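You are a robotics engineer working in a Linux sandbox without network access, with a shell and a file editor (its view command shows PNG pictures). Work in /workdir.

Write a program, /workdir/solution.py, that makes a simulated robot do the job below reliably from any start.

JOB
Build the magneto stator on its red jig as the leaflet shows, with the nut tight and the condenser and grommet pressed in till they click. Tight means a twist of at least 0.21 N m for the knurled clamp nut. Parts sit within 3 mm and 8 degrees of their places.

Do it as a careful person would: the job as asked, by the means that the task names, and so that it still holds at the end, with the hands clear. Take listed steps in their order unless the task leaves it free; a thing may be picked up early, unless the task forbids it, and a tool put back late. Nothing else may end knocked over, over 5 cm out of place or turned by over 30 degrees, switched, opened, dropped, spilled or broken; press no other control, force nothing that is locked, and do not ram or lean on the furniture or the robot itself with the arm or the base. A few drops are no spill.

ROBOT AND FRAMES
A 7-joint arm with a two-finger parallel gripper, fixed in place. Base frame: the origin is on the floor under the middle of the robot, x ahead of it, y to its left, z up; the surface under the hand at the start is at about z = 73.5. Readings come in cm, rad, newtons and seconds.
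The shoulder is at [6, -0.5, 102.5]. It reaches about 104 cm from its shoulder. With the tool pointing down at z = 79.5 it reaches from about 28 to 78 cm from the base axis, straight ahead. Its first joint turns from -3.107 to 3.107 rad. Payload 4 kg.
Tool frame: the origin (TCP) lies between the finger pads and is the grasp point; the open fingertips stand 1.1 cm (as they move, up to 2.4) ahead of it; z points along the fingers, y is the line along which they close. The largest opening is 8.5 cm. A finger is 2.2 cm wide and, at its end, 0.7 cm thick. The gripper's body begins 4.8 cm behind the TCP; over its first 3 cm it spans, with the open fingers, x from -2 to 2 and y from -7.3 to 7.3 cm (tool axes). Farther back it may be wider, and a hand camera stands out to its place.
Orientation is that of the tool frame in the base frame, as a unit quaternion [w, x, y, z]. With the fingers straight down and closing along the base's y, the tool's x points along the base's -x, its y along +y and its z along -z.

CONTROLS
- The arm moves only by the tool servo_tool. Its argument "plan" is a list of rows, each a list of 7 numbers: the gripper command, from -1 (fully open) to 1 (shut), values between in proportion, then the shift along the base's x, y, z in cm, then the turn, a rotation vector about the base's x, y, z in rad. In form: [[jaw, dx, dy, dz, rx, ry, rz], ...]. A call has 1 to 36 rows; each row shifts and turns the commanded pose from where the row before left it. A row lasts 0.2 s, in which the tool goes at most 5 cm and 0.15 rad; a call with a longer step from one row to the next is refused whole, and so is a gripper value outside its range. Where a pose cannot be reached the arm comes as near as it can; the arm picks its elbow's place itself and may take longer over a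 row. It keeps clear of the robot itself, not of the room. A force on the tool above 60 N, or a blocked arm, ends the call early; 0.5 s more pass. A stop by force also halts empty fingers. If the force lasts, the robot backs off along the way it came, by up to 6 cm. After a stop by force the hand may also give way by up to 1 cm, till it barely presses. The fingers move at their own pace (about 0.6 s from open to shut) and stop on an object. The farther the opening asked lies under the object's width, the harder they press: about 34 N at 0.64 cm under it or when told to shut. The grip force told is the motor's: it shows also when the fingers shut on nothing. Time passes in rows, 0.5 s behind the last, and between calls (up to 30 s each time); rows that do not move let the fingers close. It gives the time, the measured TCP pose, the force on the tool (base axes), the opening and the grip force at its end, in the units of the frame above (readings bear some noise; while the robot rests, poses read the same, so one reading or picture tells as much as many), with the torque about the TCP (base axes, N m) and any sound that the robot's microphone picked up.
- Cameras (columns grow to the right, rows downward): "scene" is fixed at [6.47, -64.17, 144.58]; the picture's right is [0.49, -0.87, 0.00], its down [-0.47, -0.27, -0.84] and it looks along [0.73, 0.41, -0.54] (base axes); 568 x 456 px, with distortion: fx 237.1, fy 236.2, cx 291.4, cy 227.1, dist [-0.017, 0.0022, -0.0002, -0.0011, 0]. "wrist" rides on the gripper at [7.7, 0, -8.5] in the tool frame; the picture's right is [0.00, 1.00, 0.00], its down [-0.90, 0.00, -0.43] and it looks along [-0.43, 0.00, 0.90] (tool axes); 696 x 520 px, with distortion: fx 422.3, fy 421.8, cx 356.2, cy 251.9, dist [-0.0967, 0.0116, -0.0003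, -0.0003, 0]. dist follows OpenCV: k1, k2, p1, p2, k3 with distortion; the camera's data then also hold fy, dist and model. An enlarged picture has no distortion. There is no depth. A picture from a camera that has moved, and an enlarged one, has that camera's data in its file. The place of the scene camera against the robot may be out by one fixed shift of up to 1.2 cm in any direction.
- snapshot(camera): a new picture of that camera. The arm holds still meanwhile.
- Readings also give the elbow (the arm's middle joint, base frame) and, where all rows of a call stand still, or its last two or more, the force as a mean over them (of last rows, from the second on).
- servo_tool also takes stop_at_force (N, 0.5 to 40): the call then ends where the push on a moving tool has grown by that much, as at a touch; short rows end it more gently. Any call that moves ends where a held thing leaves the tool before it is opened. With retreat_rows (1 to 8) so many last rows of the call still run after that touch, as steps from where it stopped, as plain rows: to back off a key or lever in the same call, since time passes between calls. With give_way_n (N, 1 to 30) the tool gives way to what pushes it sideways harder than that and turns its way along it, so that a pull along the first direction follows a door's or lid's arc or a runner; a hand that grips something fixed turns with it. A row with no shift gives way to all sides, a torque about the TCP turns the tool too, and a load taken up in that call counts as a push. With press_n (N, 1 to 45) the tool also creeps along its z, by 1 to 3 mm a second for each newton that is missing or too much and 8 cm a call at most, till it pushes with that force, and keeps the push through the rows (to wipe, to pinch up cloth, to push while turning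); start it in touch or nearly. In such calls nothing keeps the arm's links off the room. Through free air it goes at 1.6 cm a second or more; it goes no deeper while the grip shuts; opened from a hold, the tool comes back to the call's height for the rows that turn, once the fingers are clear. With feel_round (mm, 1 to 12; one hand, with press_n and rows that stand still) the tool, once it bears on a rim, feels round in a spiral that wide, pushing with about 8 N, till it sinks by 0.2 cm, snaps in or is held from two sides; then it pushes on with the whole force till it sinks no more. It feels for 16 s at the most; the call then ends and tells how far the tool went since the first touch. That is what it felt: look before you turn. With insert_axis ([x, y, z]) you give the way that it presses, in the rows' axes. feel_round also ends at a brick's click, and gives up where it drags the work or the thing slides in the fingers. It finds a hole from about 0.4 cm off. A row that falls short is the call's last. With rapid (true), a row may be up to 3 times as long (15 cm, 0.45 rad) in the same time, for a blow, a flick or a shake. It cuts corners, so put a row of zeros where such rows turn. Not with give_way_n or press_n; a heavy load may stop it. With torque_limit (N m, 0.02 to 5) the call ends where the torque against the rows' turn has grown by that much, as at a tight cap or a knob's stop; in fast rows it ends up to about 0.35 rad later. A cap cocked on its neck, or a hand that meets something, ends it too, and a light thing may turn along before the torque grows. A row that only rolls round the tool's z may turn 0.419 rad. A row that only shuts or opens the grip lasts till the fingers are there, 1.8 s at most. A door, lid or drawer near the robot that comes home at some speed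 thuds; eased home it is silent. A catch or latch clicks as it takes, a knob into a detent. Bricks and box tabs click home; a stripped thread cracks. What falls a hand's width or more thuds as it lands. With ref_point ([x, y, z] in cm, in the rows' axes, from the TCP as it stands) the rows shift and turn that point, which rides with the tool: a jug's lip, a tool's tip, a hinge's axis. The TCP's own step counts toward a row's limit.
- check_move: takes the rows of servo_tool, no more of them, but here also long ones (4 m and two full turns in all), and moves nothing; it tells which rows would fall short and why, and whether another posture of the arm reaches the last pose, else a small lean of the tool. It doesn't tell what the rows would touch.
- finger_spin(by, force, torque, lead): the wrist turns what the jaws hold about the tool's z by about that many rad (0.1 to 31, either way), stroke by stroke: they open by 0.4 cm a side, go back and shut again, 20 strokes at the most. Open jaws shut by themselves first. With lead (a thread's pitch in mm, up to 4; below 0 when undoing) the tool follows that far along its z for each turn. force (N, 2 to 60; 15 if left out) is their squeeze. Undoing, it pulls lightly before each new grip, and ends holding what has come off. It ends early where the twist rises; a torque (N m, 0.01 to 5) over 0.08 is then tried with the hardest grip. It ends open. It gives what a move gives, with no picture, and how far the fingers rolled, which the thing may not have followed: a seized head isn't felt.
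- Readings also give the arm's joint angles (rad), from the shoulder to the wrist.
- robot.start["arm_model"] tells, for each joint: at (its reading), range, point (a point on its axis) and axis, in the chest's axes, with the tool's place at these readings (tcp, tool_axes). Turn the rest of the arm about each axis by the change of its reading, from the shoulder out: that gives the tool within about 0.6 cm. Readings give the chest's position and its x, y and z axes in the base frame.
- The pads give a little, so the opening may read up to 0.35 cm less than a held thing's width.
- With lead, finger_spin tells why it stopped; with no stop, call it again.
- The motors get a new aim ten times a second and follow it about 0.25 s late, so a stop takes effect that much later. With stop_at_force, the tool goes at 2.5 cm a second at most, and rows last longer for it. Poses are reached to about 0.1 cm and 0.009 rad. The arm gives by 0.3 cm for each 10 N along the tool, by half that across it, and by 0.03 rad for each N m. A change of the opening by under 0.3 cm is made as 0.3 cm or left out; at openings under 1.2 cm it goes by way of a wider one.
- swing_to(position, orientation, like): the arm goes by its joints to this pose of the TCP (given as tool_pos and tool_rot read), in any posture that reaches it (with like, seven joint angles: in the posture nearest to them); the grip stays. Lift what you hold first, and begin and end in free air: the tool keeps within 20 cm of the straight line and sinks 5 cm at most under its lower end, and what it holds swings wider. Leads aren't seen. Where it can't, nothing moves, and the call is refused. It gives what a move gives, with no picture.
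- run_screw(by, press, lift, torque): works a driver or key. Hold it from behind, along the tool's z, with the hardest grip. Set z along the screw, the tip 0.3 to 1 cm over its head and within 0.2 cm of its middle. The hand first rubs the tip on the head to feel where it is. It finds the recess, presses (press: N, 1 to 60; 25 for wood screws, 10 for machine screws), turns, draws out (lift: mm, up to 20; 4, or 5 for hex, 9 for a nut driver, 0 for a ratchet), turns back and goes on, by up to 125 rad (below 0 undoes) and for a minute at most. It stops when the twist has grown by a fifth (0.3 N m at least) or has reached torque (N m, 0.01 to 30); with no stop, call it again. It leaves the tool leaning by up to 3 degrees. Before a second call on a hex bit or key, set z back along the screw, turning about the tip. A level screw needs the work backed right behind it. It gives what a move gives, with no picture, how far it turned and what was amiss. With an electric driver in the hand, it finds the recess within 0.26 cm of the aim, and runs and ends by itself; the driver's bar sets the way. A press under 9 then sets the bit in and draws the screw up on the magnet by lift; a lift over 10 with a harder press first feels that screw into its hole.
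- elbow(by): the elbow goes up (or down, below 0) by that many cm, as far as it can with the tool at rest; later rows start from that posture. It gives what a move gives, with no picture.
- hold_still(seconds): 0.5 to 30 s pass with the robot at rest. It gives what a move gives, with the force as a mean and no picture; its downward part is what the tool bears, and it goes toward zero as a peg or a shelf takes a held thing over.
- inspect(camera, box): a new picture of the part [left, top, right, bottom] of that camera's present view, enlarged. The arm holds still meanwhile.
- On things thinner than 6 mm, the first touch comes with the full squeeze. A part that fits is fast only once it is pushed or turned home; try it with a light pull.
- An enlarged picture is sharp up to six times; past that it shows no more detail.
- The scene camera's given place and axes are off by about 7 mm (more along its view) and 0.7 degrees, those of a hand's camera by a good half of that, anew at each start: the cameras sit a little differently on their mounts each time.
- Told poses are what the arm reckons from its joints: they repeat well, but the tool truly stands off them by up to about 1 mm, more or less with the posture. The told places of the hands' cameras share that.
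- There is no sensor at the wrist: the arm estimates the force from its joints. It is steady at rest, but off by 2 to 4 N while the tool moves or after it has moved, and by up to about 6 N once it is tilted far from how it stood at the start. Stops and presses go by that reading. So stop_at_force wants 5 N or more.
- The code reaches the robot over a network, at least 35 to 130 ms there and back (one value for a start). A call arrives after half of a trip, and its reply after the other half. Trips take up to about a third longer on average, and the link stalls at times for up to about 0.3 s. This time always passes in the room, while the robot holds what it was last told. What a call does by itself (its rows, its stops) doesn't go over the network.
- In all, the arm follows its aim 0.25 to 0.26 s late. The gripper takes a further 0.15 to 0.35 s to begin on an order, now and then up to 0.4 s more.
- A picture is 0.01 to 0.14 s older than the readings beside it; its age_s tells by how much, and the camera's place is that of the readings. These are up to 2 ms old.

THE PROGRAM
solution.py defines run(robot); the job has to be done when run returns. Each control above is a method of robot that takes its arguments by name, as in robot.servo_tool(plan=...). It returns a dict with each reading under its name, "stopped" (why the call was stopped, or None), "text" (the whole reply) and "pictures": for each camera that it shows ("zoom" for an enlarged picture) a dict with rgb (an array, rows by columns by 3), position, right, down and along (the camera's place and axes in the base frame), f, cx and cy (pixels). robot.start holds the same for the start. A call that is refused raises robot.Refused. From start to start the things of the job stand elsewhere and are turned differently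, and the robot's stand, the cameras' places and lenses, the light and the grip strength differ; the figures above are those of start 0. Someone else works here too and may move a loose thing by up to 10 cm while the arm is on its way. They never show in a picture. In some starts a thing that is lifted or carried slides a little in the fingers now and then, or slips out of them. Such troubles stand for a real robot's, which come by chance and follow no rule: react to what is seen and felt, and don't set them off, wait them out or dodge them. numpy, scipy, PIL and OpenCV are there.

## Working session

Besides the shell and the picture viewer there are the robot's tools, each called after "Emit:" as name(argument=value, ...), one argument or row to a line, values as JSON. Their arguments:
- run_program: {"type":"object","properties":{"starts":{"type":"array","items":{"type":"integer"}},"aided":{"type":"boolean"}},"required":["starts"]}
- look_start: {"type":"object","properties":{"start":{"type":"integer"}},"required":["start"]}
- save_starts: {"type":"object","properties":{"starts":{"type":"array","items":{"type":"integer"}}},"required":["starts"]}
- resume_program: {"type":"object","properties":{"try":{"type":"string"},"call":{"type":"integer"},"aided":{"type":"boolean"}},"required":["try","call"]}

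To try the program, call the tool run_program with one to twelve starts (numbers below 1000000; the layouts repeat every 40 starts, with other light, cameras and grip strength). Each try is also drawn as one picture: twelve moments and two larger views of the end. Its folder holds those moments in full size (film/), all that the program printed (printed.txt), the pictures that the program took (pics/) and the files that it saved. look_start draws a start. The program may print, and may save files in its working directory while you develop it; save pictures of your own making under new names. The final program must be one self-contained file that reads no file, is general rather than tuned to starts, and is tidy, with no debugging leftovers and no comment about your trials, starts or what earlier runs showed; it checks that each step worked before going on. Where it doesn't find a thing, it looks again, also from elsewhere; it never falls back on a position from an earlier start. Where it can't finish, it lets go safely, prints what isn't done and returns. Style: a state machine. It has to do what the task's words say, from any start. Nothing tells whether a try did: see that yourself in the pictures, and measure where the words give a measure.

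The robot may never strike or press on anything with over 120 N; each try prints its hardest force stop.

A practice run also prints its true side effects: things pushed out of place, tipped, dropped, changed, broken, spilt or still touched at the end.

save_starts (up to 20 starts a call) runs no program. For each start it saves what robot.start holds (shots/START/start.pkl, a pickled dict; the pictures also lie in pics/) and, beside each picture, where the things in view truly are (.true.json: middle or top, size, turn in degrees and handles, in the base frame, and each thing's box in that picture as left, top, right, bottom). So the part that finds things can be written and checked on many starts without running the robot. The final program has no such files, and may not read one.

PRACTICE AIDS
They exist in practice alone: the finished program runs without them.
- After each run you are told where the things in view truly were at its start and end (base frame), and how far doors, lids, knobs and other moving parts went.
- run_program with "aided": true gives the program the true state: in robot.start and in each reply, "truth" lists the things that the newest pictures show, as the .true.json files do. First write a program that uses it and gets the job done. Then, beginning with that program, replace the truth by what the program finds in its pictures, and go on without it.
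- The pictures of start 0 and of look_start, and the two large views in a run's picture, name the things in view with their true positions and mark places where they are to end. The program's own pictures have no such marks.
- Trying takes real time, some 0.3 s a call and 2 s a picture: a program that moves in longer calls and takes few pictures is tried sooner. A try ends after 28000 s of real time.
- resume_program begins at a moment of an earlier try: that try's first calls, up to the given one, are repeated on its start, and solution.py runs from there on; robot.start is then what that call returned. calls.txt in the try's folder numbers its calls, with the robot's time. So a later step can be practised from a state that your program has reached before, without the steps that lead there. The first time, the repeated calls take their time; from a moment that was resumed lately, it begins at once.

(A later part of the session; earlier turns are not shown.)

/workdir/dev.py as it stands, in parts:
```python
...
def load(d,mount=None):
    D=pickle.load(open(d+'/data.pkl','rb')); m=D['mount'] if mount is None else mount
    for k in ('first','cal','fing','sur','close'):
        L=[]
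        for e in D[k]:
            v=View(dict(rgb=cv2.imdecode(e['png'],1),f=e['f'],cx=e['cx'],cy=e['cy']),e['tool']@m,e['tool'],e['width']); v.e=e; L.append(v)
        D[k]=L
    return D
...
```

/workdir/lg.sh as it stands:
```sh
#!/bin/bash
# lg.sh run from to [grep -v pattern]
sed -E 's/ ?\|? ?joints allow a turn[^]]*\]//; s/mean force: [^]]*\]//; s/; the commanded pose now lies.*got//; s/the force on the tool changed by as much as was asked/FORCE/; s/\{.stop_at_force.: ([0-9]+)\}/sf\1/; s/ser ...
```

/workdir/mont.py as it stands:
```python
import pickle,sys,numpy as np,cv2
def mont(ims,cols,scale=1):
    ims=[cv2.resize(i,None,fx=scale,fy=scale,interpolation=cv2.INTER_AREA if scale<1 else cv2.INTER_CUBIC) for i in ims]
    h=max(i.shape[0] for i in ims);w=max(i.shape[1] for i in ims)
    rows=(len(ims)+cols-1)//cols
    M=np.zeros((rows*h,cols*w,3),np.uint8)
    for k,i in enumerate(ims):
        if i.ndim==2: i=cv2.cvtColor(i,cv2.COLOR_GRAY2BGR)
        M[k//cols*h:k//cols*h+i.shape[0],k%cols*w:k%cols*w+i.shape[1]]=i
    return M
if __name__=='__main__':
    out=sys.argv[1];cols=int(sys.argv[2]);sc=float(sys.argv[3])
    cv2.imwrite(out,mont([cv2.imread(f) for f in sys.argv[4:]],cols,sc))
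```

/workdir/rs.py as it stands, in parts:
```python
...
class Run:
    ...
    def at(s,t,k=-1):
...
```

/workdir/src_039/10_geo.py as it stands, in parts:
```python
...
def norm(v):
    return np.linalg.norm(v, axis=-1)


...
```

View /workdir/v/a.png

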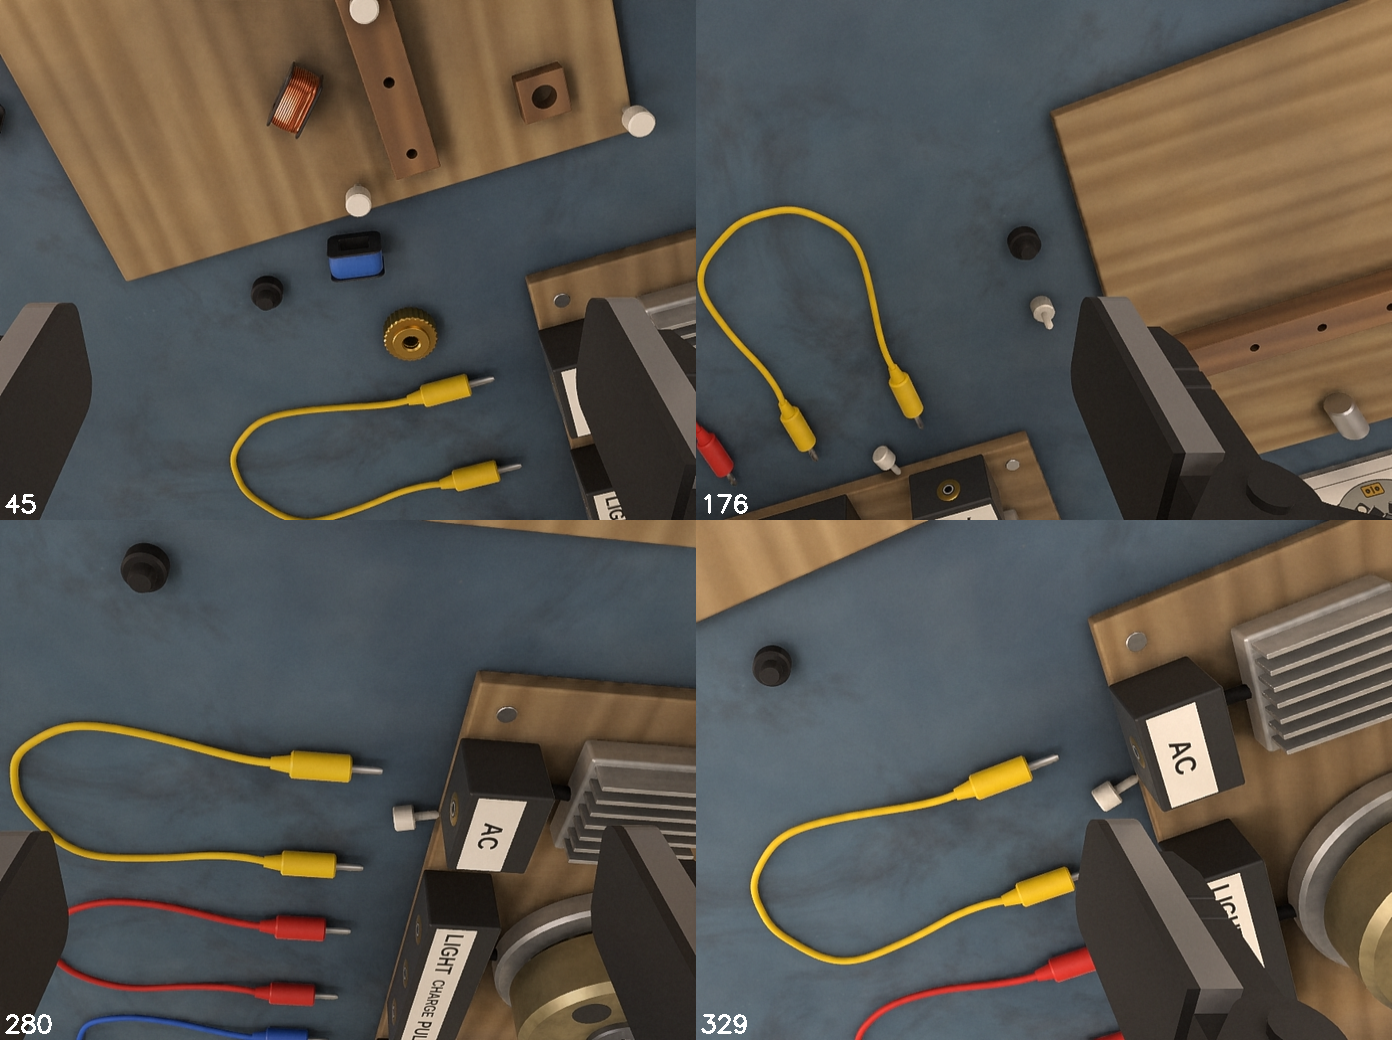

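```bash
cd /workdir && cat src/20_things.py | sed -n 1,308p
```

```text
# ---------------------------------------------------------------- the things of the job (cm)

def disc(stuff, r, rings, at=None, holes=(), edged=True):
    return Loft(stuff, circle(r), rings, at, holes, edged)


def box(stuff, a, b, rings, at=None, r=0.0, holes=(), edged=True):
    return Loft(stuff, rect(a, b, r), rings, at, holes, edged)


def hex_hole(top, edged=True):
    return Loft(None, hexagon(1.85), [0, top], edged=edged)


# The jig's frame: on the post's axis, on top of the grey disc, with the white triangle at -x.
TABLE_TOP = 73.5
BOARD_Z, TABLE_Z, STUD_TOP, RIM = -3.2, -4.2, 5.2, 7.2
TRIANGLE = shift(-4.62, 0, -1.2)
GROMMET_SEAT, CONDENSER_SEAT = shift(-3.0, 5.196), shift(3.0, -5.196)
POLES = [rot_z(PI / 6 + k * PI / 3) for k in range(6)]
ALONG_X = rot_y(PI / 2)

JIG = Model([box('red', 11.17, 11.17, [-3.0, -1.22], r=1.2),
             disc('iron', 3.6, [-1.22, 0]),
             Loft('steel', hexagon(1.8), [0, 2.45, (3.18, 0.44)]),
             disc('steel', 0.4, [3.18, 5.0, (STUD_TOP, 0.09)]),
             disc('brass', 0.245, [0, 0.4, (0.58, 0.08)], shift(-2.8))], 0.15,
            marks=[((np.radians([0, 120, 240]), np.full(3, 0.43)), TRIANGLE)])


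BOARD = Model([box('board', 27, 64, [TABLE_Z, BOARD_Z], shift(2))], 0.5)
RACK_HOLES = [shift(5, -11 - 3.6 * k, -2.85) for k in range(6)]
FIXTURES = Model([box('beech', 2.18, 20.17, [BOARD_Z, -1.6], shift(5, -20),
                      holes=[disc(None, 0.245, [0, 1.25], at) for at in RACK_HOLES]),
                  box('beech', 2.2, 2.2, [BOARD_Z, -2.3], shift(11.5, -28.5)),
                  box('beech', 2.0, 2.0, [BOARD_Z, -2.4], shift(-6.5, 27.5))], 0.3)

ROOM_ALOFT = disc(None, RIM, [0, 2.5]).verts.reshape(-1, 3)

# Room that the test rig, its leads and the rag take up beside the board.
CLUTTER = Model([box(None, 30, 22, [TABLE_Z, -2.8], shift(22.5, -49.2)),
                 box(None, 28, 20, [TABLE_Z, 3], shift(22.5, -50.5)),
                 box(None, 12, 21, [TABLE_Z, 22], shift(32, -49.5)),
                 box(None, 24, 18, [TABLE_Z, -2], shift(-4, -51)),
                 box(None, 28, 21, [TABLE_Z, 8], shift(1, 48.5))], 30)

# The leaflet's frame: on the table, in the middle of its lower edge; it leans back along x.
LEAFLET = Model([box('paper', 0.02, 42, [0, 30], shift(z=0.33) @ rot_y(0.52))], 0.4)
LEAFLET_STAND = Model([box('paper', 20, 42.4, [-0.2, 30.2], shift(-0.15, 0, 0.33) @ rot_y(0.52) @ shift(10))], 9)


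def plate_model():
    pins = [shift(-6.12, y) for y in (-0.6, 0.6)] + [shift(6.12, y) for y in (-0.9, 0.9)]
    holes = [hex_hole(0.3, False), disc(None, 0.37, [0, 0.3], shift(-2.8)),
             disc(None, 0.53, [0, 0.3], GROMMET_SEAT, edged=False)]
    return Model([disc('alu', RIM, [0, 0.3], holes=holes),
                  disc('alu', 1.8, [0.3, 1.2], holes=[hex_hole(1.2)]),
                  disc('alu', 0.83, [0.3, 0.6], GROMMET_SEAT, [disc(None, 0.53, [0, 0.6], GROMMET_SEAT)]),
                  disc('alu', 1.04, [0.3, 0.97], CONDENSER_SEAT, [disc(None, 0.87, [0.3, 0.97], CONDENSER_SEAT)]),
                  *[disc('steel', 0.185, [0.3, 1.0, (1.15, 0.07)], at) for at in pins],
                  disc('blue', 0.5, [0.3, 0.305], shift(0, 6.4)),
                  disc('green', 0.5, [0.3, 0.305], shift(0, -6.4))], 0.15)


def core_model():
    poles = [box('iron', 1.0, 1.39, [2.65, 5.22, (5.51, 0.13)], at @ shift(z=0.5) @ ALONG_X,
                 holes=[disc(None, 0.215, [0, 1], at @ shift(4.91))]) for at in POLES]
    return Model([Loft('iron', hexagon(5.3), [0, 1], holes=[hex_hole(1, False)]),
                  disc('iron', 1.6, [1, 2], holes=[hex_hole(2)]), *poles], 0.12)


def coil_model(wire):
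    bore, tunnel = (box(None, 1.11, 1.51, [-0.75, 0.75], ALONG_X, edged=e) for e in (True, False))
    return Model([box('black', 2.18, 2.78, [-0.75, -0.66], ALONG_X, 0.43, [bore]),
                  box('black', 2.18, 2.78, [0.66, 0.75], ALONG_X, 0.43, [tunnel]),
                  box(wire, 2.0, 2.6, [-0.66, 0.66], ALONG_X, 0.5, [tunnel], edged=False)])


def block_model(stuff, length, height, r, pitch, top):
    holes = [disc(None, 0.233, [0, height], shift(0, y)) for y in (-pitch, pitch)]
    return Model([box(stuff, 1.29, length, [0, height], r=r, holes=holes), top], 0.07)


def pinch(z, width, a, b, turn=np.eye(4)):
    """Two faces to hold: a tool frame between them, their distance and their half sizes in it."""
    return shift(z=z) @ turn @ rot_y(PI), width, a, b


class Kind:
    """A kind of part; its z axis points up when it is built in.

    rests: (the part's axis that points down, quarter turns from upright) for each way it can lie;
    same: turns about its middle that leave it the same, besides any about z for a round part;
    body: the number of the loft that the fingers hold.
    """

    def __init__(self, name, model, pinches, rests, same=(), is_round=False, body=0):
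        self.name, self.model, self.pinches, self.is_round = name, model, pinches, is_round
        self.same = [turned(np.eye(4), turn, model.middle) for turn in [(0, 0, 0), *same]]
        self.rests, self.body = rests, model.lofts[body]
        self.is_wide = model.radius > 4

    def ways_to_lie(self, down):
        """All of its rests; a round part is rolled so that its side faces along down."""
        spin = rot_z(np.arctan2(down[1], down[0]) * self.is_round)
        ways = [((spin @ same)[:3, :3] @ axis, flips) for axis, flips in self.rests for same in self.same]
        return [way for k, way in enumerate(ways) if all(way[0] @ axis < 0.9 for axis, _ in ways[:k])]

    def rest_near(self, down):
        return max(self.ways_to_lie(down), key=lambda way: way[0] @ down)


UPRIGHT, ON_SIDE, ON_END, INVERTED = (-EZ, 0), (EX, 1), (EY, 1), (EZ, 2)
LEANING = unit(np.array([0.86, 0, -0.51]))
HALF_TURNS = PI * np.eye(3)
ACROSS_X, ACROSS_Z = rot_z(PI / 2), rot_x(PI / 2)

PLATE = Kind('back plate', plate_model(), [pinch(0.75, 3.6, 0, 0.45)], [UPRIGHT], body=1)
CORE = Kind('core', core_model(), [pinch(1.5, 3.2, 0, 0.5)], [UPRIGHT],
            [k * PI / 3 * EZ for k in range(1, 6)], body=1)
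WASHER = Kind('washer', Model([disc('steel', 1.39, [0, 0.4], holes=[disc(None, 0.48, [0, 0.4])])]),
              [pinch(0.2, 2.78, 0, 0.2)], [UPRIGHT], HALF_TURNS[:1], True)
NUT = Kind('nut', Model([disc('brass', 1.465, [(0.3, 0.06), 0.37, 1.34, (1.4, 0.06)],
                              holes=[disc(None, 0.43, [0.3, 1.4])]),
                         disc('brass', 1.01, [0, 0.3], holes=[disc(None, 0.52, [0, 0.3])])]),
           [pinch(0.87, 3.0, 0, 0.5), pinch(0.7, 1.4, 0.75, 0.75, ACROSS_Z)],
           [UPRIGHT, ON_SIDE, INVERTED], is_round=True)
BLUE_COIL, GREEN_COIL, COPPER_COIL = COILS = [
    Kind(wire + ' coil', coil_model(wire),
         [pinch(0, 2.8, 0.72, 0.75), pinch(0, 1.5, 1.2, 1.0, ACROSS_X), pinch(0, 2.2, 0.72, 1.05, ACROSS_Z)],
         [UPRIGHT, ON_SIDE, ON_END], HALF_TURNS, body=2) for wire in ('blue', 'green', 'copper')]
PEG = Kind('peg', Model([disc('white', 0.2, [(0, 0.04), 0.1, 1.25]),
                         disc('white', 0.6, [1.25, 2.08, (2.2, 0.07)])], 0.07),
           [pinch(1.7, 1.2, 0, 0.43), pinch(1.1, 2.2, 0.15, 0.15, ACROSS_Z)],
           [UPRIGHT, ON_SIDE, INVERTED], is_round=True, body=1)
TERMINAL = Kind('terminal block',
                block_model('yellow', 2.39, 1.3, 0.2, 0.6, box('brass', 0.8, 0.1, [1.3, 1.9])),
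                [pinch(0.65, 1.29, 1.0, 0.62, ACROSS_X), pinch(0.65, 2.39, 0.45, 0.62),
                 pinch(0.95, 1.9, 0.4, 0.2, ACROSS_Z)],
                [UPRIGHT, ON_SIDE, ON_END], HALF_TURNS[2:])
PICKUP = Kind('pickup', block_model('black', 2.79, 1.4, 0.3, 0.9, disc('steel', 0.3, [1.4, 1.48])),
              [pinch(0.7, 1.29, 1.1, 0.67, ACROSS_X), pinch(0.7, 2.79, 0.35, 0.67),
               pinch(0.74, 1.48, 0.3, 0.3, ACROSS_Z)],
              [UPRIGHT, ON_SIDE, ON_END, INVERTED], HALF_TURNS[2:])
GROMMET = Kind('grommet', Model([disc('black', 0.5, [(0, 0.09), 0.18, 0.63]),
                                 disc('black', 0.85, [(0.63, 0.09), 0.75, 1.45, (1.55, 0.09)],
                                      holes=[disc(None, 0.25, [0.9, 1.55])])], 0.07),
               [pinch(1.1, 1.7, 0, 0.35), pinch(0.775, 1.55, 0.3, 0.3, ACROSS_Z)],
               [UPRIGHT, ON_SIDE, INVERTED], is_round=True, body=1)
CONDENSER = Kind('condenser', Model([disc('chrome', 0.8, [(0, 0.12), 0.1, 2.48, (2.58, 0.12)]),
                                     disc('red', 0.65, [2.58, 2.63]),
                                     disc('brass', 0.15, [2.63, 3.0])], 0.08),
                 [pinch(1.7, 1.6, 0, 0.75), pinch(1.5, 3.0, 0.2, 0.2, ACROSS_Z)], [UPRIGHT, ON_SIDE], is_round=True)
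KINDS = [PLATE, CORE, WASHER, NUT, *COILS, PEG, TERMINAL, PICKUP, GROMMET, CONDENSER]


class Part:
    """A part and its pose. One found in pictures also has a score for the find, the share of its
    edges that showed, the number of views, and the kinds that it might be as well."""

    score, support, views, rivals = np.inf, 1.0, 2, ()

    def __init__(self, kind, pose):
        self.kind, self.pose = kind, pose

    @property
    def middle(self):
        return apply(self.pose, self.kind.model.middle)

    @property
    def flips(self):
        """The quarter turns that it takes to set the part upright."""
        return self.kind.rest_near(-self.pose[2, :3])[1]

    @property
    def solid(self):
        return self.kind.model, self.pose

    def takes_in(self, point):
        point = apply(inv(self.pose), point)
        return min(loft.distance(point) for loft in self.kind.model.lofts) < 0.3

    def like(self, pose):
        """Of the poses in which the part looks as it does now, the one nearest to the given one."""
        options = [self.pose @ same for same in self.kind.same]
        if self.kind.is_round:
            spins = [(inv(T) @ pose)[:2, :2] for T in options]
            options = [T @ rot_z(np.arctan2(s[1, 0] - s[0, 1], s[0, 0] + s[1, 1]))
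                       for T, s in zip(options, spins)]
        return min(options, key=lambda T: gap(T, pose)[1])

    def miss(self, pose):
        """How far the part's middle and its axes are from that pose."""
        return norm(self.middle - apply(pose, self.kind.model.middle)), gap(self.like(pose), pose)[1]


class Seat(Part):
    """A part's place on its carrier.

    The part goes in along way (in its own axes) and is engaged for the last run of it. It is let
    go with spare left to go, where the fingers have no room for the rest; the hand may lean by
    tilt. A seat is tried once its part has been put in, locked once that has clicked or is
    tight, and filled once it has been checked.
    """

    def __init__(self, kind, carrier, at, run, spare=0.0, way=-EZ, tilt=0.2):
        self.kind, self.carrier, self.at = kind, carrier, at
        self.tried = self.locked = self.filled = False
        self.run, self.spare, self.own_way, self.tilt = run, spare, way, tilt

    @property
    def pose(self):
        return self.carrier.pose @ self.at

    @pose.setter
    def pose(self, pose):
        self.at = inv(self.carrier.pose) @ pose

    @property
    def way(self):
        return self.pose[:3, :3] @ self.own_way

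    def short(self, part):
        """How far the part still has to go in."""
        return (self.middle - part.middle) @ self.way

    def aside(self, part):
        return norm(part.middle - self.middle + self.short(part) * self.way)

    def engages(self, part):
        """Whether the part is somewhere on its way in."""
        return self.short(part) < self.run + 0.3 and self.aside(part) < 0.8

    def takes(self, part):
        """Whether the part is far enough in to be let go."""
        return self.short(part) < min(self.spare + 0.45, self.run - 0.25) and self.aside(part) < 0.3


def leaflet_steps(jig):
    """The seats in the order in which the leaflet fills them."""
    plate = Seat(PLATE, jig, shift(), STUD_TOP, tilt=0.4)
    core = Seat(CORE, jig, shift(z=1.2), STUD_TOP - 1.2, tilt=0.4)
    coils = zip([BLUE_COIL, GREEN_COIL] + 4 * [COPPER_COIL], [POLES[k] for k in (1, 4, 0, 2, 3, 5)])
    return [plate, core, Seat(WASHER, core, shift(z=2.0), 2.0, 0.2),
            Seat(NUT, core, shift(z=2.4), 1.6, 0.7, tilt=0.03),
            *[Seat(kind, core, pole @ shift(3.4, 0, 0.5), 2.85, 1.3, -EX) for kind, pole in coils],
            *[Seat(PEG, core, pole @ shift(4.91, 0, -0.25), 1.25, 0.35) for pole in POLES],
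            Seat(TERMINAL, plate, shift(-6.12, 0, 0.3), 0.9),
            Seat(PICKUP, plate, shift(6.12, 0, 0.3), 0.9),
            Seat(GROMMET, plate, GROMMET_SEAT @ shift(z=-0.03), 0.63),
            Seat(CONDENSER, plate, CONDENSER_SEAT @ shift(z=0.3), 0.6)]


# ---------------------------------------------------------------- the hand, in the tool's frame

OPEN = 8.5
CAMERA = frame((7.69, 0, -8.48), (0, -0.4448, 0)) @ rot_z(PI / 2)


def tip(width):
    """How far the fingertips stand ahead of the TCP at this opening."""
    return np.sqrt(5.715 ** 2 - (width / 2 - 0.5) ** 2) - 3.2


def finger_frames(width):
    """For each finger: the middle of its tip's inner edge, with y pointing outward."""
    return [rot_z(a) @ shift(0, width / 2, tip(width)) for a in (0, PI)]


def finger_model():
    ang = np.r_[np.arange(9) * PI / 8, 1.5 * PI]
    outline = ang, np.r_[np.abs(np.cos(ang[:9])) * 0.68 - np.sin(ang[:9]) * 0.4 + 0.4, 3.74]
    across = rot_x(PI / 2)
    return Model([Loft('black', outline, [-0.155, 0], across),
                  Loft('pad', outline, [-0.667, -0.155], across),
                  box('black', 1.3, 0.72, [-5, -1.1, (-0.6, 0.1)], shift(0, 1.02), edged=False),
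                  box('black', 3.9, 2.9, [-9, -3.9], shift(0, 1.6), edged=False)], 0.08)


FINGER = finger_model()


def shell(xs, ys, zs, pitch):
    """Points on the faces of a box."""
    axes = [np.linspace(a, b, int(np.ceil((b - a) / pitch)) + 1) for a, b in (xs, ys, zs)]
    pts = np.stack(np.meshgrid(*axes), -1).reshape(-1, 3)
    return pts[((pts == pts.min(0)) | (pts == pts.max(0))).any(1)]


HAND_BODY = np.vstack([shell((-2, 2), (-7.2, 7.2), (-8.5, -4.8), 1.4),
                       shell((-5.5, 3.9), (-2, 2), (-10.5, -6.5), 1.4),
                       shell((6.6, 9.6), (-1.4, 1.4), (-11, -8.1), 1.4),
                       shell((3.5, 9.6), (-3, 3), (-14, -11), 1.5),
                       *[np.c_[r * np.cos(np.arange(16) * PI / 8), r * np.sin(np.arange(16) * PI / 8), [z] * 16]
                         for r, z in [(3.9, -8), (3.9, -10), *[(4.8, z) for z in range(-12, -38, -3)]]]])


@lru_cache(maxsize=64)
def finger_points(width, play):
    """Points on the room that the fingers take up from this opening to one wider by play a side."""
    back = [(x, np.interp(z, (0.5, 1.1, 4.9), (1.15, 1.4, 3.15)) + play, -z)
            for x in (-0.7, -0.35, 0, 0.35, 0.7) for z in np.arange(0.5, 5, 0.3)]
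    pts = np.vstack([shell((-1.1, 1.1), (0.05, 0.72 + play), (-1.6, 0), 0.45),
                     shell((-1.1, 1.1), (0.05, 0.72 + play), (-3.8, -2.1), 0.75), back,
                     shell((-1.95, 1.95), (0.2, 3 + play), (-5, -3.9), 1.1)])
    return np.vstack([apply(at, pts) for at in finger_frames(width)])
```

```bash
cd /workdir && cat endv.py; ./lg.sh 040_start124 56 130 | cut -c1-220
```

```text
"""endv.py run... -> v/a.png : the last review view of each run"""
import sys,glob,os,cv2
from mont import mont
ims=[]
for r in sys.argv[1:]:
    fs=sorted(glob.glob(f'runs/{r}/pics/*zoom.png'),key=lambda f:int(os.path.basename(f).split('_')[0]))
    im=cv2.resize(cv2.imread(fs[-1]),(696,520))[30:490,108:588].copy(); cv2.putText(im,r[9:],(4,450),0,1,(255,255,255),2); ims.append(im)
cv2.imwrite('v/a.png',mont(ims,4,0.8))
 82.4 #43 17 [ 5.53 16.42 12.64] F [-1. -1. 4.] w 8.48 e124 q7 -1.9
 84.7 #45 7 [-2.77 22.96 11.93] F [-2. 1. 3.] w 8.48 e127 q7 -2.5
 84.7 study back plate [ 7. 23.6 -2.6] t0 s586/0.92
 84.7 PICK back plate p22 
 84.7 plan w3.60 tilt0 camhi u0.00 d0.20 play0.55
 92.3 #47 16 [ 7. 23.63 3. ] F [-1. -1. 2.] w 4.68 e117 q7 -1.1
 92.3 fit1 pick sup 0.95 seen 111 shift [-0.05 0.02 0.04] turn [ 0. -0. -0.1]
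 93.9 #49 1 [ 6.97 23.51 1.96] F [-2. -2. 3.] w 4.68 e117 q7 -1.1
 96.2 #50 9 sf7 [ 6.89 23.49 -0.24] F [-2. -0. 2.] w 4.68 e116 q7 -1.1
 97.9 #51 1 [ 6.88 23.5 -0.22] F [-1. -1. 2.] w 3.56 e116 q7 -1.1 
 99.2 #52 4 [ 6.99 23.5 2.8 ] F [-1. -0. 1.] w 3.56 e118 q7 -1.1
 99.2 CARRY back plate p23 
 102.1 #53 10 [-0.01 -0.09 9.56] F [ 0. -0. -0.] w 3.56 e133 q7 -0.6
 102.1 ALIGN back plate p23 
 102.1 fit2 refit_grip sup 0.95 seen 100 shift [-0.02 -0.01 0. ] turn [0.2 0.2 0.2]
 102.1 fit3 refit_grip sup 0.95 seen 100 shift [-0.02 -0.01 0. ] turn [0.2 0.2 0.2]
 102.1 fit4 refit sup 0.95 seen 3 shift [-0.01 0. -0. ] turn [-0. -0. -0.]
 103.1 #55 1 [ 0.11 -0.05 9.61] F [-3. -1. 0.] w 3.56 e133 q7 -0.6
 104.7 #56 5 sf7 [ 0.01 -0.05 8.36] F [-1. 0. 0.] w 3.56 e132 q7 -0.6
 104.7 fit5 refit_grip sup 0.96 seen 100 shift [-0. -0. 0.] turn [-0. 0. -0.]
 104.7 fit6 refit_grip sup 0.95 seen 100 shift [-0. -0. 0.] turn [-0. 0. -0.]
 104.7 fit7 refit sup 0.94 seen 2 shift [-0.02 0.01 -0. ] turn [ 0. 0. -0.]
 105.7 #58 1 sf7 [ 0.02 -0.06 8.39] F [-1. 0. 1.] w 3.56 e132 q7 -0.6
 105.7 INSERT back plate p25 
 113.4 #59 36 sf7 [ 0.01 -0.05 4.89] F [-2. -0. 0.] w 3.56 e131 q7 -0.6
 115.0 #60 23 sf7 [ 0.03 -0.03 4.85] F [-4. 1. 2.] w 3.56 e131 q7 -0.6 | stopped in row 5: FORCE
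 119.1 #61 2 {'press_n': 10, 'feel_round': 2, 'insert_axis': array([ 0, 0, -1])} [ 0.04 -0.06 3.35] F [-1. 0. 3.] w 3.56 e130 q7 -0.6 | the tool went since the first touch: [0.0, -0.02, -1.48] | stopped in row 2: it sank
 119.1 fit8 refit_grip sup 0.82 seen 100 shift [-0.01 -0.01 0.23] turn [ 0.6 -0.7 2.9]
 119.1 fit9 refit_grip sup 0.93 seen 102 shift [-0.02 -0.01 0.36] turn [0.2 1.1 2.7]
 120.4 #63 1 [ 0.03 -0.05 3.35] F [-2. 0. 2.] w 4.2 e130 q7 -0.6 
 121.6 #64 3 [ 0.04 -0.1 7.42] F [-1. -1. 0.] w 4.2 e132 q7 -0.6
 121.6 CHECK back plate p26 
 123.5 #65 6 [ 3.97 -6.86 10.52] F [-1. 0. 3.] w 8.53 e129 q7 -0.7
 126.4 #67 11 [ 1.41 -9.32 10.12] F [-2. 1. 3.] w 8.53 e133 q7 -1.4
 126.4 fit10 refit sup 0.93 seen 67 shift [-0.02 0.03 0.01] turn [ 0. 0. -0.1]
 126.4 fit11 seated sup 0.94 seen 215 shift [-0.01 -0.02 0.09] turn [-0.3 -0.1 -2.7]
 126.4 NEXT_SEAT back plate p28 (real 230 cpu 33)
 126.4 CHOOSE core p28 
 126.4 LOCATE core p28 
 129.4 #69 10 [-10. 9.66 11.95] F [-2. -1. 2.] w 8.53 e136 q7 -1.2
```

```bash
cd /workdir && cat > r2.py <<'E'
from rs import *
rows=[]
for d in sorted(glob.glob('runs/0[2-4][0-9]_start*/state.pkl')):
    r=d.split('/')[1]
    if int(r[:3])<26: continue
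    try: st=pickle.load(open(d,'rb'))['states']
    except Exception as e: continue
    S=st[-1]
    seats=S['seats']
    if not all(f for _,_,f in seats): continue
    yaw=lambda at: np.degrees(np.arctan2(at[1,0],at[0,0]))
    # first filled
    f=lambda k: next(x['seats'][k][1] for x in st if x['seats'][k][2])
    p,c=seats[0][1],seats[1][1]
    rows.append((r,yaw(f(0)),yaw(p),yaw(f(1)),yaw(c),norm(p[:2,3]),norm(c[:2,3])))
for r in rows:
    if max(abs(x) for x in r[1:5])>1.2: print('%s plate %.1f -> %.1f core %.1f -> %.1f  off %.2f %.2f'%r)
a=np.array([r[1:] for r in rows]); print(len(a), a.mean(0).round(2), a.std(0).round(2))
E
python3 r2.py; cat src/60_plan.py
```

```text
035_start88 plate 2.9 -> 2.8 core 0.1 -> 0.0  off 0.09 0.06
040_start124 plate -2.7 -> -2.9 core -0.3 -> -0.5  off 0.04 0.04
59 [-0.01  0.01 -0.01 -0.01  0.06  0.04] [0.56 0.58 0.31 0.31 0.03 0.02]


# ---------------------------------------------------------------- planning grips and ways

NOTHING = np.zeros((0, 3))
DETOUR = 6


class Grip:
    """The tool's pose in the frame of the part that it holds, with the opening.

    Only a grip that is square to the part's faces will do for building it in.
    """

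    def __init__(self, kind, at, width, square=True):
        self.kind, self.at, self.width, self.square = kind, at, width, square

    def part(self, tool):
        return Part(self.kind, tool @ inv(self.at))


def grips_round(pinch, angle):
    """Tool poses, in a part's frame, that hold two faces from this angle; and how poorly each does."""
    at, width, a, b = pinch
    faces = apply(rot_y(-angle), np.mgrid[-a:a:5j, 0:1, -b:b:9j].reshape(3, -1).T)
    aside, deep = np.meshgrid([0, 0.3, -0.3, 0.6, -0.6, 0.85, -0.85], np.arange(-0.3, 1.45, 0.1))
    aside, deep = aside.reshape(-1, 1), deep.reshape(-1, 1)
    cover = (np.clip((1.1 - abs(faces[:, 0] - aside)) / 0.15, 0, 1) *
             np.clip((deep - faces[:, 2]) / 0.1, 0, 1)).mean(1)
    costs = 3 * (1 - cover) ** 2 + 0.2 * abs(aside[:, 0]) + 0.8 * aside[:, 0] ** 4
    costs += 0.3 * abs(deep[:, 0] - faces[:, 2].max() - 0.2)
    good = np.flatnonzero(cover > 0.22)
    return np.array([at @ rot_y(angle) @ shift(aside[k, 0], 0, deep[k, 0] - tip(width)) for k in good]), costs[good]


class Planner:
    """Chooses grips, places and ways that keep the hand clear of all that is known."""

    def __init__(self, arm, bench, target=None):
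        self.arm, self.bench, self.relief = arm, bench, bench.relief(target)

    def stand_costs(self, tools, width, play, caution=1.0, leeway=0.0):
        """What it costs to have the hand at each of some poses that lie close together.

        With leeway the fingers may, at a high cost, pass close by things and stop that much short on them.
        """
        first = tools[0]
        if not (self.arm.reaches(first) and self.arm.reaches(moved(first, 6 * EZ))):
            return np.full(len(tools), np.inf)
        body = HAND_BODY @ first[:3, :3].T
        body = body[body[:, 2] + first[2, 3] < self.relief.at(body + first[:3, 3], 2.5) + 3]
        pts = finger_points(round(width, 1), play) @ first[:3, :3].T + tools[:, None, :3, 3]
        close = self.relief.room(pts, 0.1) < 0.1
        free = self.relief.room(pts) > 0.1 - leeway if leeway else ~close
        if len(body):
            free &= self.relief.room(body + tools[:, None, :3, 3], 0.9) > 0.6 - leeway
        cramped = sum(self.relief.room(pts, grow) < high for grow, high in ((0.1, 0.18), (0.2, 0.1), (0.4, 0.1)))
        return np.where(free, 0.35 * caution * cramped + 2 * close, np.inf)

    def handiest(self, tools):
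        """Of some poses for the empty hand, the one that is the easiest to take."""
        return min(tools, key=lambda T: min(self.stand_costs(T[None], self.arm.asked, 0)[0], 9) +
                   20 * (not self.arm.reaches(T)) + 0.2 * self.arm.effort(T) + 0.3 * self.arm.awkward(T))

    def seat_poses(self, seat, grip):
        """The poses in which a part that is held so may go into its seat."""
        turns = [spin @ same for spin in (SPINS if seat.kind.is_round else SPINS[:1]) for same in seat.kind.same]
        return [pose for pose in (seat.pose @ T for T in turns) if tilt_of(pose @ grip) < seat.tilt]

    def seat_costs(self, seat, pose, grips, width, play=0.3, leeway=0.0):
        tools = moved(pose, -seat.way * seat.spare) @ grips
        costs = self.stand_costs(tools, width, play, 0.4, leeway) + 0.8 * tilt_of(tools[0]) / max(seat.tilt, 0.2)
        if seat.kind is NUT:
            costs += np.where(norm((tools[:, :3, 3] - seat.middle)[:, :2]) > 0.15, np.inf, 0)
        if seat.kind in COILS:
            costs += 0 if abs(tools[0, :3, 1] @ seat.way) < 0.3 else np.inf
            costs += self.stand_costs(moved(pose, -seat.way * seat.run) @ grips, width, 0, 0.2, leeway)
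        return costs + 0.3 * self.arm.awkward(tools[0])

    def rests(self, kind, grips, width):
        """For each way of setting the part down from these grips: its turn, the flips left, drops and costs."""
        tool = grips[0, :3, :3]
        for axis, flips in kind.ways_to_lie(tool[:, 2]):
            if abs(axis @ tool[:, 1]) < 0.5 and axis @ tool[:, 2] > np.cos(MOST_TILT):
                floor = (kind.model.corners @ axis).max() - grips[:, :3, 3] @ axis
                drops = np.maximum((finger_points(round(width, 1), 0.45) @ (axis @ tool)).max() + 0.15 - floor, 0)
                fits = drops < (0.9 if flips else {PEG: 0.01, GROMMET: 0.45, CONDENSER: 0.2}.get(kind, 0.9))
                fits &= kind is not PEG or flips > 0 or axis @ tool[:, 2] > 0.95
                fits &= (HAND_BODY @ (axis @ tool)).max() + 0.7 < floor + drops
                costs = DETOUR * (flips + 1) + 2.5 * drops + 2 * (1 - axis @ tool[:, 2])
                yield frame(turn=turn_between(axis, -EZ)), flips, drops, np.where(fits, costs, np.inf)

    def use_costs(self, seat, kind, grips, width):
        """What each grip costs once the part is up: in its seat, or else at a stop on the way there."""
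        costs = [np.full(len(grips), np.inf)] + [rest[3] for rest in self.rests(kind, grips, width)]
        if seat:
            costs += [self.seat_costs(seat, pose, grips, width) for pose in self.seat_poses(seat, grips[0])]
        for hole in self.bench.stopovers(kind)[::2] if tilt_of(grips[0]) > 0.2 else ():
            costs += [self.seat_costs(hole, pose, grips, width) + DETOUR
                      for pose in self.seat_poses(hole, grips[0])[::2]]
        return np.min(costs, 0)

    def pick(self, part, seat, shunned=(), least=np.inf):
        """The best grip on the part, if one costs under least, and the play to give the fingers."""
        kind, options, tables = part.kind, [], {}
        level = np.arctan2(part.pose[2, 1], part.pose[2, 0])
        for n, (at, width, _, _) in enumerate(kind.pinches):
            for spin in SPINS if kind.is_round or kind.is_wide else SPINS[::12]:
                spin = rot_z(level * kind.is_round) @ spin
                spin = spin if kind.is_round or kind.is_wide else at @ spin @ inv(at)
                slope = abs((part.pose @ spin @ at)[2, 1])
                for angle in np.arange(72 if slope < 0.5 else 0):
                    tool = part.pose @ spin @ at @ rot_y(angle * PI / 36)
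                    if tilt_of(tool) < MOST_TILT and self.arm.reaches(moved(tool, -2 * tool[:3, 2])):
                        cost = slope + 0.5 * tilt_of(tool) + 0.08 * self.arm.effort(tool)
                        cost += 2 * sum(gap(tool, T)[1] < 0.4 for T in shunned if gap(tool, T)[0] < 4)
                        options.append((cost + 0.3 * self.arm.awkward(tool), n, angle, spin))
        best = None
        for cost, n, angle, spin in sorted(options, key=lambda option: option[0]):
            if cost > least:
                break
            width, key = kind.pinches[n][1], (n, angle, kind.is_round or spin.tobytes())
            if (n, angle) not in tables:
                tables[n, angle] = grips_round(kind.pinches[n], angle * PI / 36)
            grips, costs = tables[n, angle]
            if key not in tables:
                tables[key] = self.use_costs(seat, kind, spin @ grips, width)
            costs = cost + costs + tables[key]
            grips, costs = spin @ grips[costs < least], costs[costs < least]
            for play, extra in ((0.55, 0), (0.25, 0.7)) if len(grips) else ():
                total = costs + extra + self.stand_costs(part.pose @ grips, width, play)
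                if total.min() < least:
                    best, least = (Grip(kind, grips[total.argmin()], width), play), total.min()
        return best

    def clutch(self, part, shunned=()):
        """Any hold that has room and is good enough to move the part, square to its faces or not."""
        pts, options = apply(part.pose, part.kind.model.corners), []
        slides = np.array([shift(x, 0, z) for x in (0, 0.3, -0.3, 0.6, -0.6) for z in (0.3, 0.15, 0)])
        for yaw, lean, heel in product(np.arange(36) * PI / 18, np.arange(-5, 6) * 0.15, (0, 0.22, -0.22)):
            T = upright(part.middle, yaw) @ rot_x(heel) @ rot_y(lean)
            own = apply(inv(T), pts)
            a, b = (own[side > side.max() - 0.1] for side in (own[:, 1], -own[:, 1]))
            width, deep = np.ptp(own[:, 1]), max(a[:, 2].min(), b[:, 2].min(), -0.4) + 0.1
            skew = norm(np.maximum(np.maximum(a.min(0) - b.max(0), b.min(0) - a.max(0)), 0)[::2]) / width
            if skew < 0.45:
                middle = (a.mean(0) + b.mean(0)) / 2
                tools = T @ shift(middle[0], middle[1], deep - tip(width)) @ slides
                costs = self.stand_costs(tools, width, 0.2) + np.repeat([0, 0.2, 0.2, 0.6, 0.6], 3)
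                costs += np.tile([0, 0.3, 0.8], 5) + 4 * skew + tilt_of(T) + 2 * abs(heel)
                tool = tools[costs.argmin()]
                again = sum(gap(tool, U)[1] < 0.3 and gap(tool, U)[0] < 4 for U in shunned)
                options.append((costs.min() + 2 * again + 0.08 * self.arm.effort(tool), tool, width))
        cost, tool, width = min(options, key=lambda option: option[0])
        return (Grip(part.kind, inv(part.pose) @ tool, width, False), 0.2) if cost < np.inf else None

    def drag(self, part, rng):
        """Where to set the shut fingertips on the part, and the shift that takes it out into the open."""
        pts, options = apply(part.pose, part.kind.model.skin[0]), []
        top = pts[pts[:, 2] > pts[:, 2].max() - 0.15].mean(0) + EZ * (tip(0) + 0.1)
        slides = np.array([shift(x, y) for x in (0, 0.5, -0.5) for y in (0, 0.4, -0.4)])
        for way, yaw in product([spin[:3, 0] for spin in SPINS], np.arange(12) * PI / 6):
            if min(self.relief.room(pts + far * way) for far in (0.5, 1.5, 2.5)) > min(self.relief.room(pts), 0) - 0.2:
                tools = upright(top, yaw) @ slides
                costs = sum(self.stand_costs(shift(*far * way) @ tools, 0, 0, 0.3, 0.1) for far in (0, 1.2, 2.5))
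                costs += norm(slides[:, :3, 3]) + 0.08 * self.arm.effort(tools[0]) + 0.5 * rng.random()
                costs += sum(self.relief.room(pts + 1.5 * way, grow) < -0.3 for grow in (0.3, 0.6, 0.9, 1.2, 1.5))
                options.append((costs.min(), tools[costs.argmin()], 2.5 * way))
        cost, tool, way = min(options, key=lambda option: option[0], default=(np.inf, None, None))
        return (tool, way) if cost < np.inf else None

    def entry(self, seats, grip):
        """The seat that the held part can best go into as it is held, and its pose in there."""
        options = [(self.seat_costs(seat, pose, grip.at[None], grip.width, 0.3, 0.12)[0] +
                    0.08 * self.arm.effort(pose @ grip.at), seat, pose)
                   for seat in seats if seat.kind is grip.kind and grip.square
                   for pose in self.seat_poses(seat, grip.at)]
        options = [option for option in options if option[0] < np.inf]
        return min(options, key=lambda option: option[0])[1:] if options else None

    def free_spots(self, radius):
        """Level places with that much room round them, well apart, each with its cost."""
        spots = apply(self.bench.board, np.mgrid[-24:13:2, -28:29:2, 0:1].reshape(3, -1).T)
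        spots[:, 2] = self.relief.at(spots)
        costs = 0.02 * norm(spots - self.arm.pose[:3, 3])
        costs += 0.08 * abs(norm((spots - self.arm.shoulder)[:, :2]) - 54)
        costs += sum(self.relief.at(spots, grow) > spots[:, 2] + 0.1 for grow in (4, 7))
        chosen = []
        for k in np.argsort(costs):
            if (len(chosen) < 16 and spots[k, 2] < self.relief.table + 1.1 and self.relief.level_round(spots[k], radius)
                    and all(norm(spots[k] - spot) > 5 for _, spot in chosen)):
                chosen.append((costs[k], spots[k]))
        return chosen

    def rest_pose(self, grip, seat):
        """A pose in which to let the held part go, such that it can be taken on from there, and its drop."""
        kind, options = grip.kind, []
        spots = self.free_spots(kind.model.radius + 2)
        for turn, flips, (drop,), (cost,) in self.rests(kind, grip.at[None], grip.width):
            lying = turn @ frame(-kind.model.middle)
            lying = moved(lying, -EZ * apply(lying, kind.model.corners)[:, 2].min())
            for (extra, spot), spin in product(spots, SPINS[::2]):
                pose, outward = moved(spin @ lying, spot), unit((spot - self.arm.shoulder)[:2])
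                T = moved(pose, EZ * drop) @ grip.at
                extra += self.stand_costs(T[None], grip.width, 0.45)[0] + abs(pose[:2, 2] @ outward)
                if extra < np.inf:
                    extra += 0.1 * self.arm.effort(T) + 0.3 * self.arm.awkward(T)
                    options.append((min(cost, 30 + drop) + extra, flips, pose, drop))
        tried = []
        for _, flips, pose, drop in sorted(options, key=lambda option: option[0]):
            if len(tried) < 30 and all(gap(pose, T)[0] > 7 or gap(pose, T)[1] > 0.6 for T, _ in tried):
                tried.append((pose, drop))
                if not seat or self.pick(Part(kind, pose), seat, least=DETOUR * (flips + 1) - 0.3):
                    return pose, drop
        return tried[0] if tried else None

    def clear(self, poses, load, width):
        """Whether hand and load keep well clear all along these poses."""
        pts = np.vstack([HAND_BODY, finger_points(round(width, 1), 0.3)[::3], load])
        return all(self.relief.room(at, 2.5) > 0.9 and at[:, 2].min() > self.relief.table + 4.4
                   for at in (apply(T, pts) for T in poses))

    def route(self, goal, load=NOTHING):
        """Poses that lead up, across and down to the goal, clear of everything; or None."""
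        start, roll = self.arm.aim, self.arm.roll
        middle = (start[:3, 3] + goal[:3, 3]) / 2
        inward = unit((self.arm.shoulder - middle) * (1, 1, 0))
        width = max(self.arm.width, self.arm.asked)
        for back in (None, 4, 12):
            low, high = sorted([start[2, 3], goal[2, 3]])
            for z in [*(high + np.array([0, 2, 4, 6.5, 10, 14, 19])), *np.arange(low, high, 1.5)[::-1]]:
                stops = [moved(T, EZ * max(z - T[2, 3], 0)) for T in (start, goal)]
                if back:
                    yaw = yaw_and_lean(self.arm.between(start, roll, goal)[0](0.5))[0]
                    stops.insert(1, upright(np.r_[(middle + back * inward)[:2], z], yaw))
                across = self.arm.path(stops[1:], (stops[0], roll))
                if all(self.arm.passes(T) for T in across) and self.clear([stops[0], *across], load, width):
                    return self.arm.path([T for T, U in zip([*stops, goal], [start, *stops]) if max(gap(T, U)) > 0.005])
        return None

    def outlooks(self, eyes, point, distance):
        """Tool poses from which the point shows, the handiest first."""
        bearing = np.arctan2(*(point - self.arm.shoulder)[1::-1])
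        options = []
        for yaw in bearing + 0.3 + np.arange(12) * PI / 6:
            for slant in (0.3, 0.55, 0.8, 1.0):
                for side in (-0.25, 0, 0.25):
                    T = eyes.viewpoint(point, yaw, distance, slant, side)
                    cost = 0.03 * gap(T, self.arm.pose)[0] + 2 * abs(slant - 0.52) + 0.5 * abs(side)
                    if self.arm.reaches(T):
                        options.append((cost + 0.35 * self.arm.effort(T) + 0.3 * self.arm.awkward(T), T))
        ranked, below = [], point - self.bench.jig.pose[:3, 3]
        for cost, T in options:
            way = unit((T @ eyes.mount)[:3, 3] - point)
            if self.bench.seats[0].filled and below[2] < 0:
                cost += 2 * np.clip(RIM + 2 - norm(below - way * below[2] / way[2]), 0, 3)
            hidden = self.relief.room(point + way * np.arange(2.2, 15, 0.3)[:, None], 0.4) < 0.3
            if self.clear([T], NOTHING, OPEN):
                ranked.append((cost + 3 * hidden, T, way))
        return ranked
```

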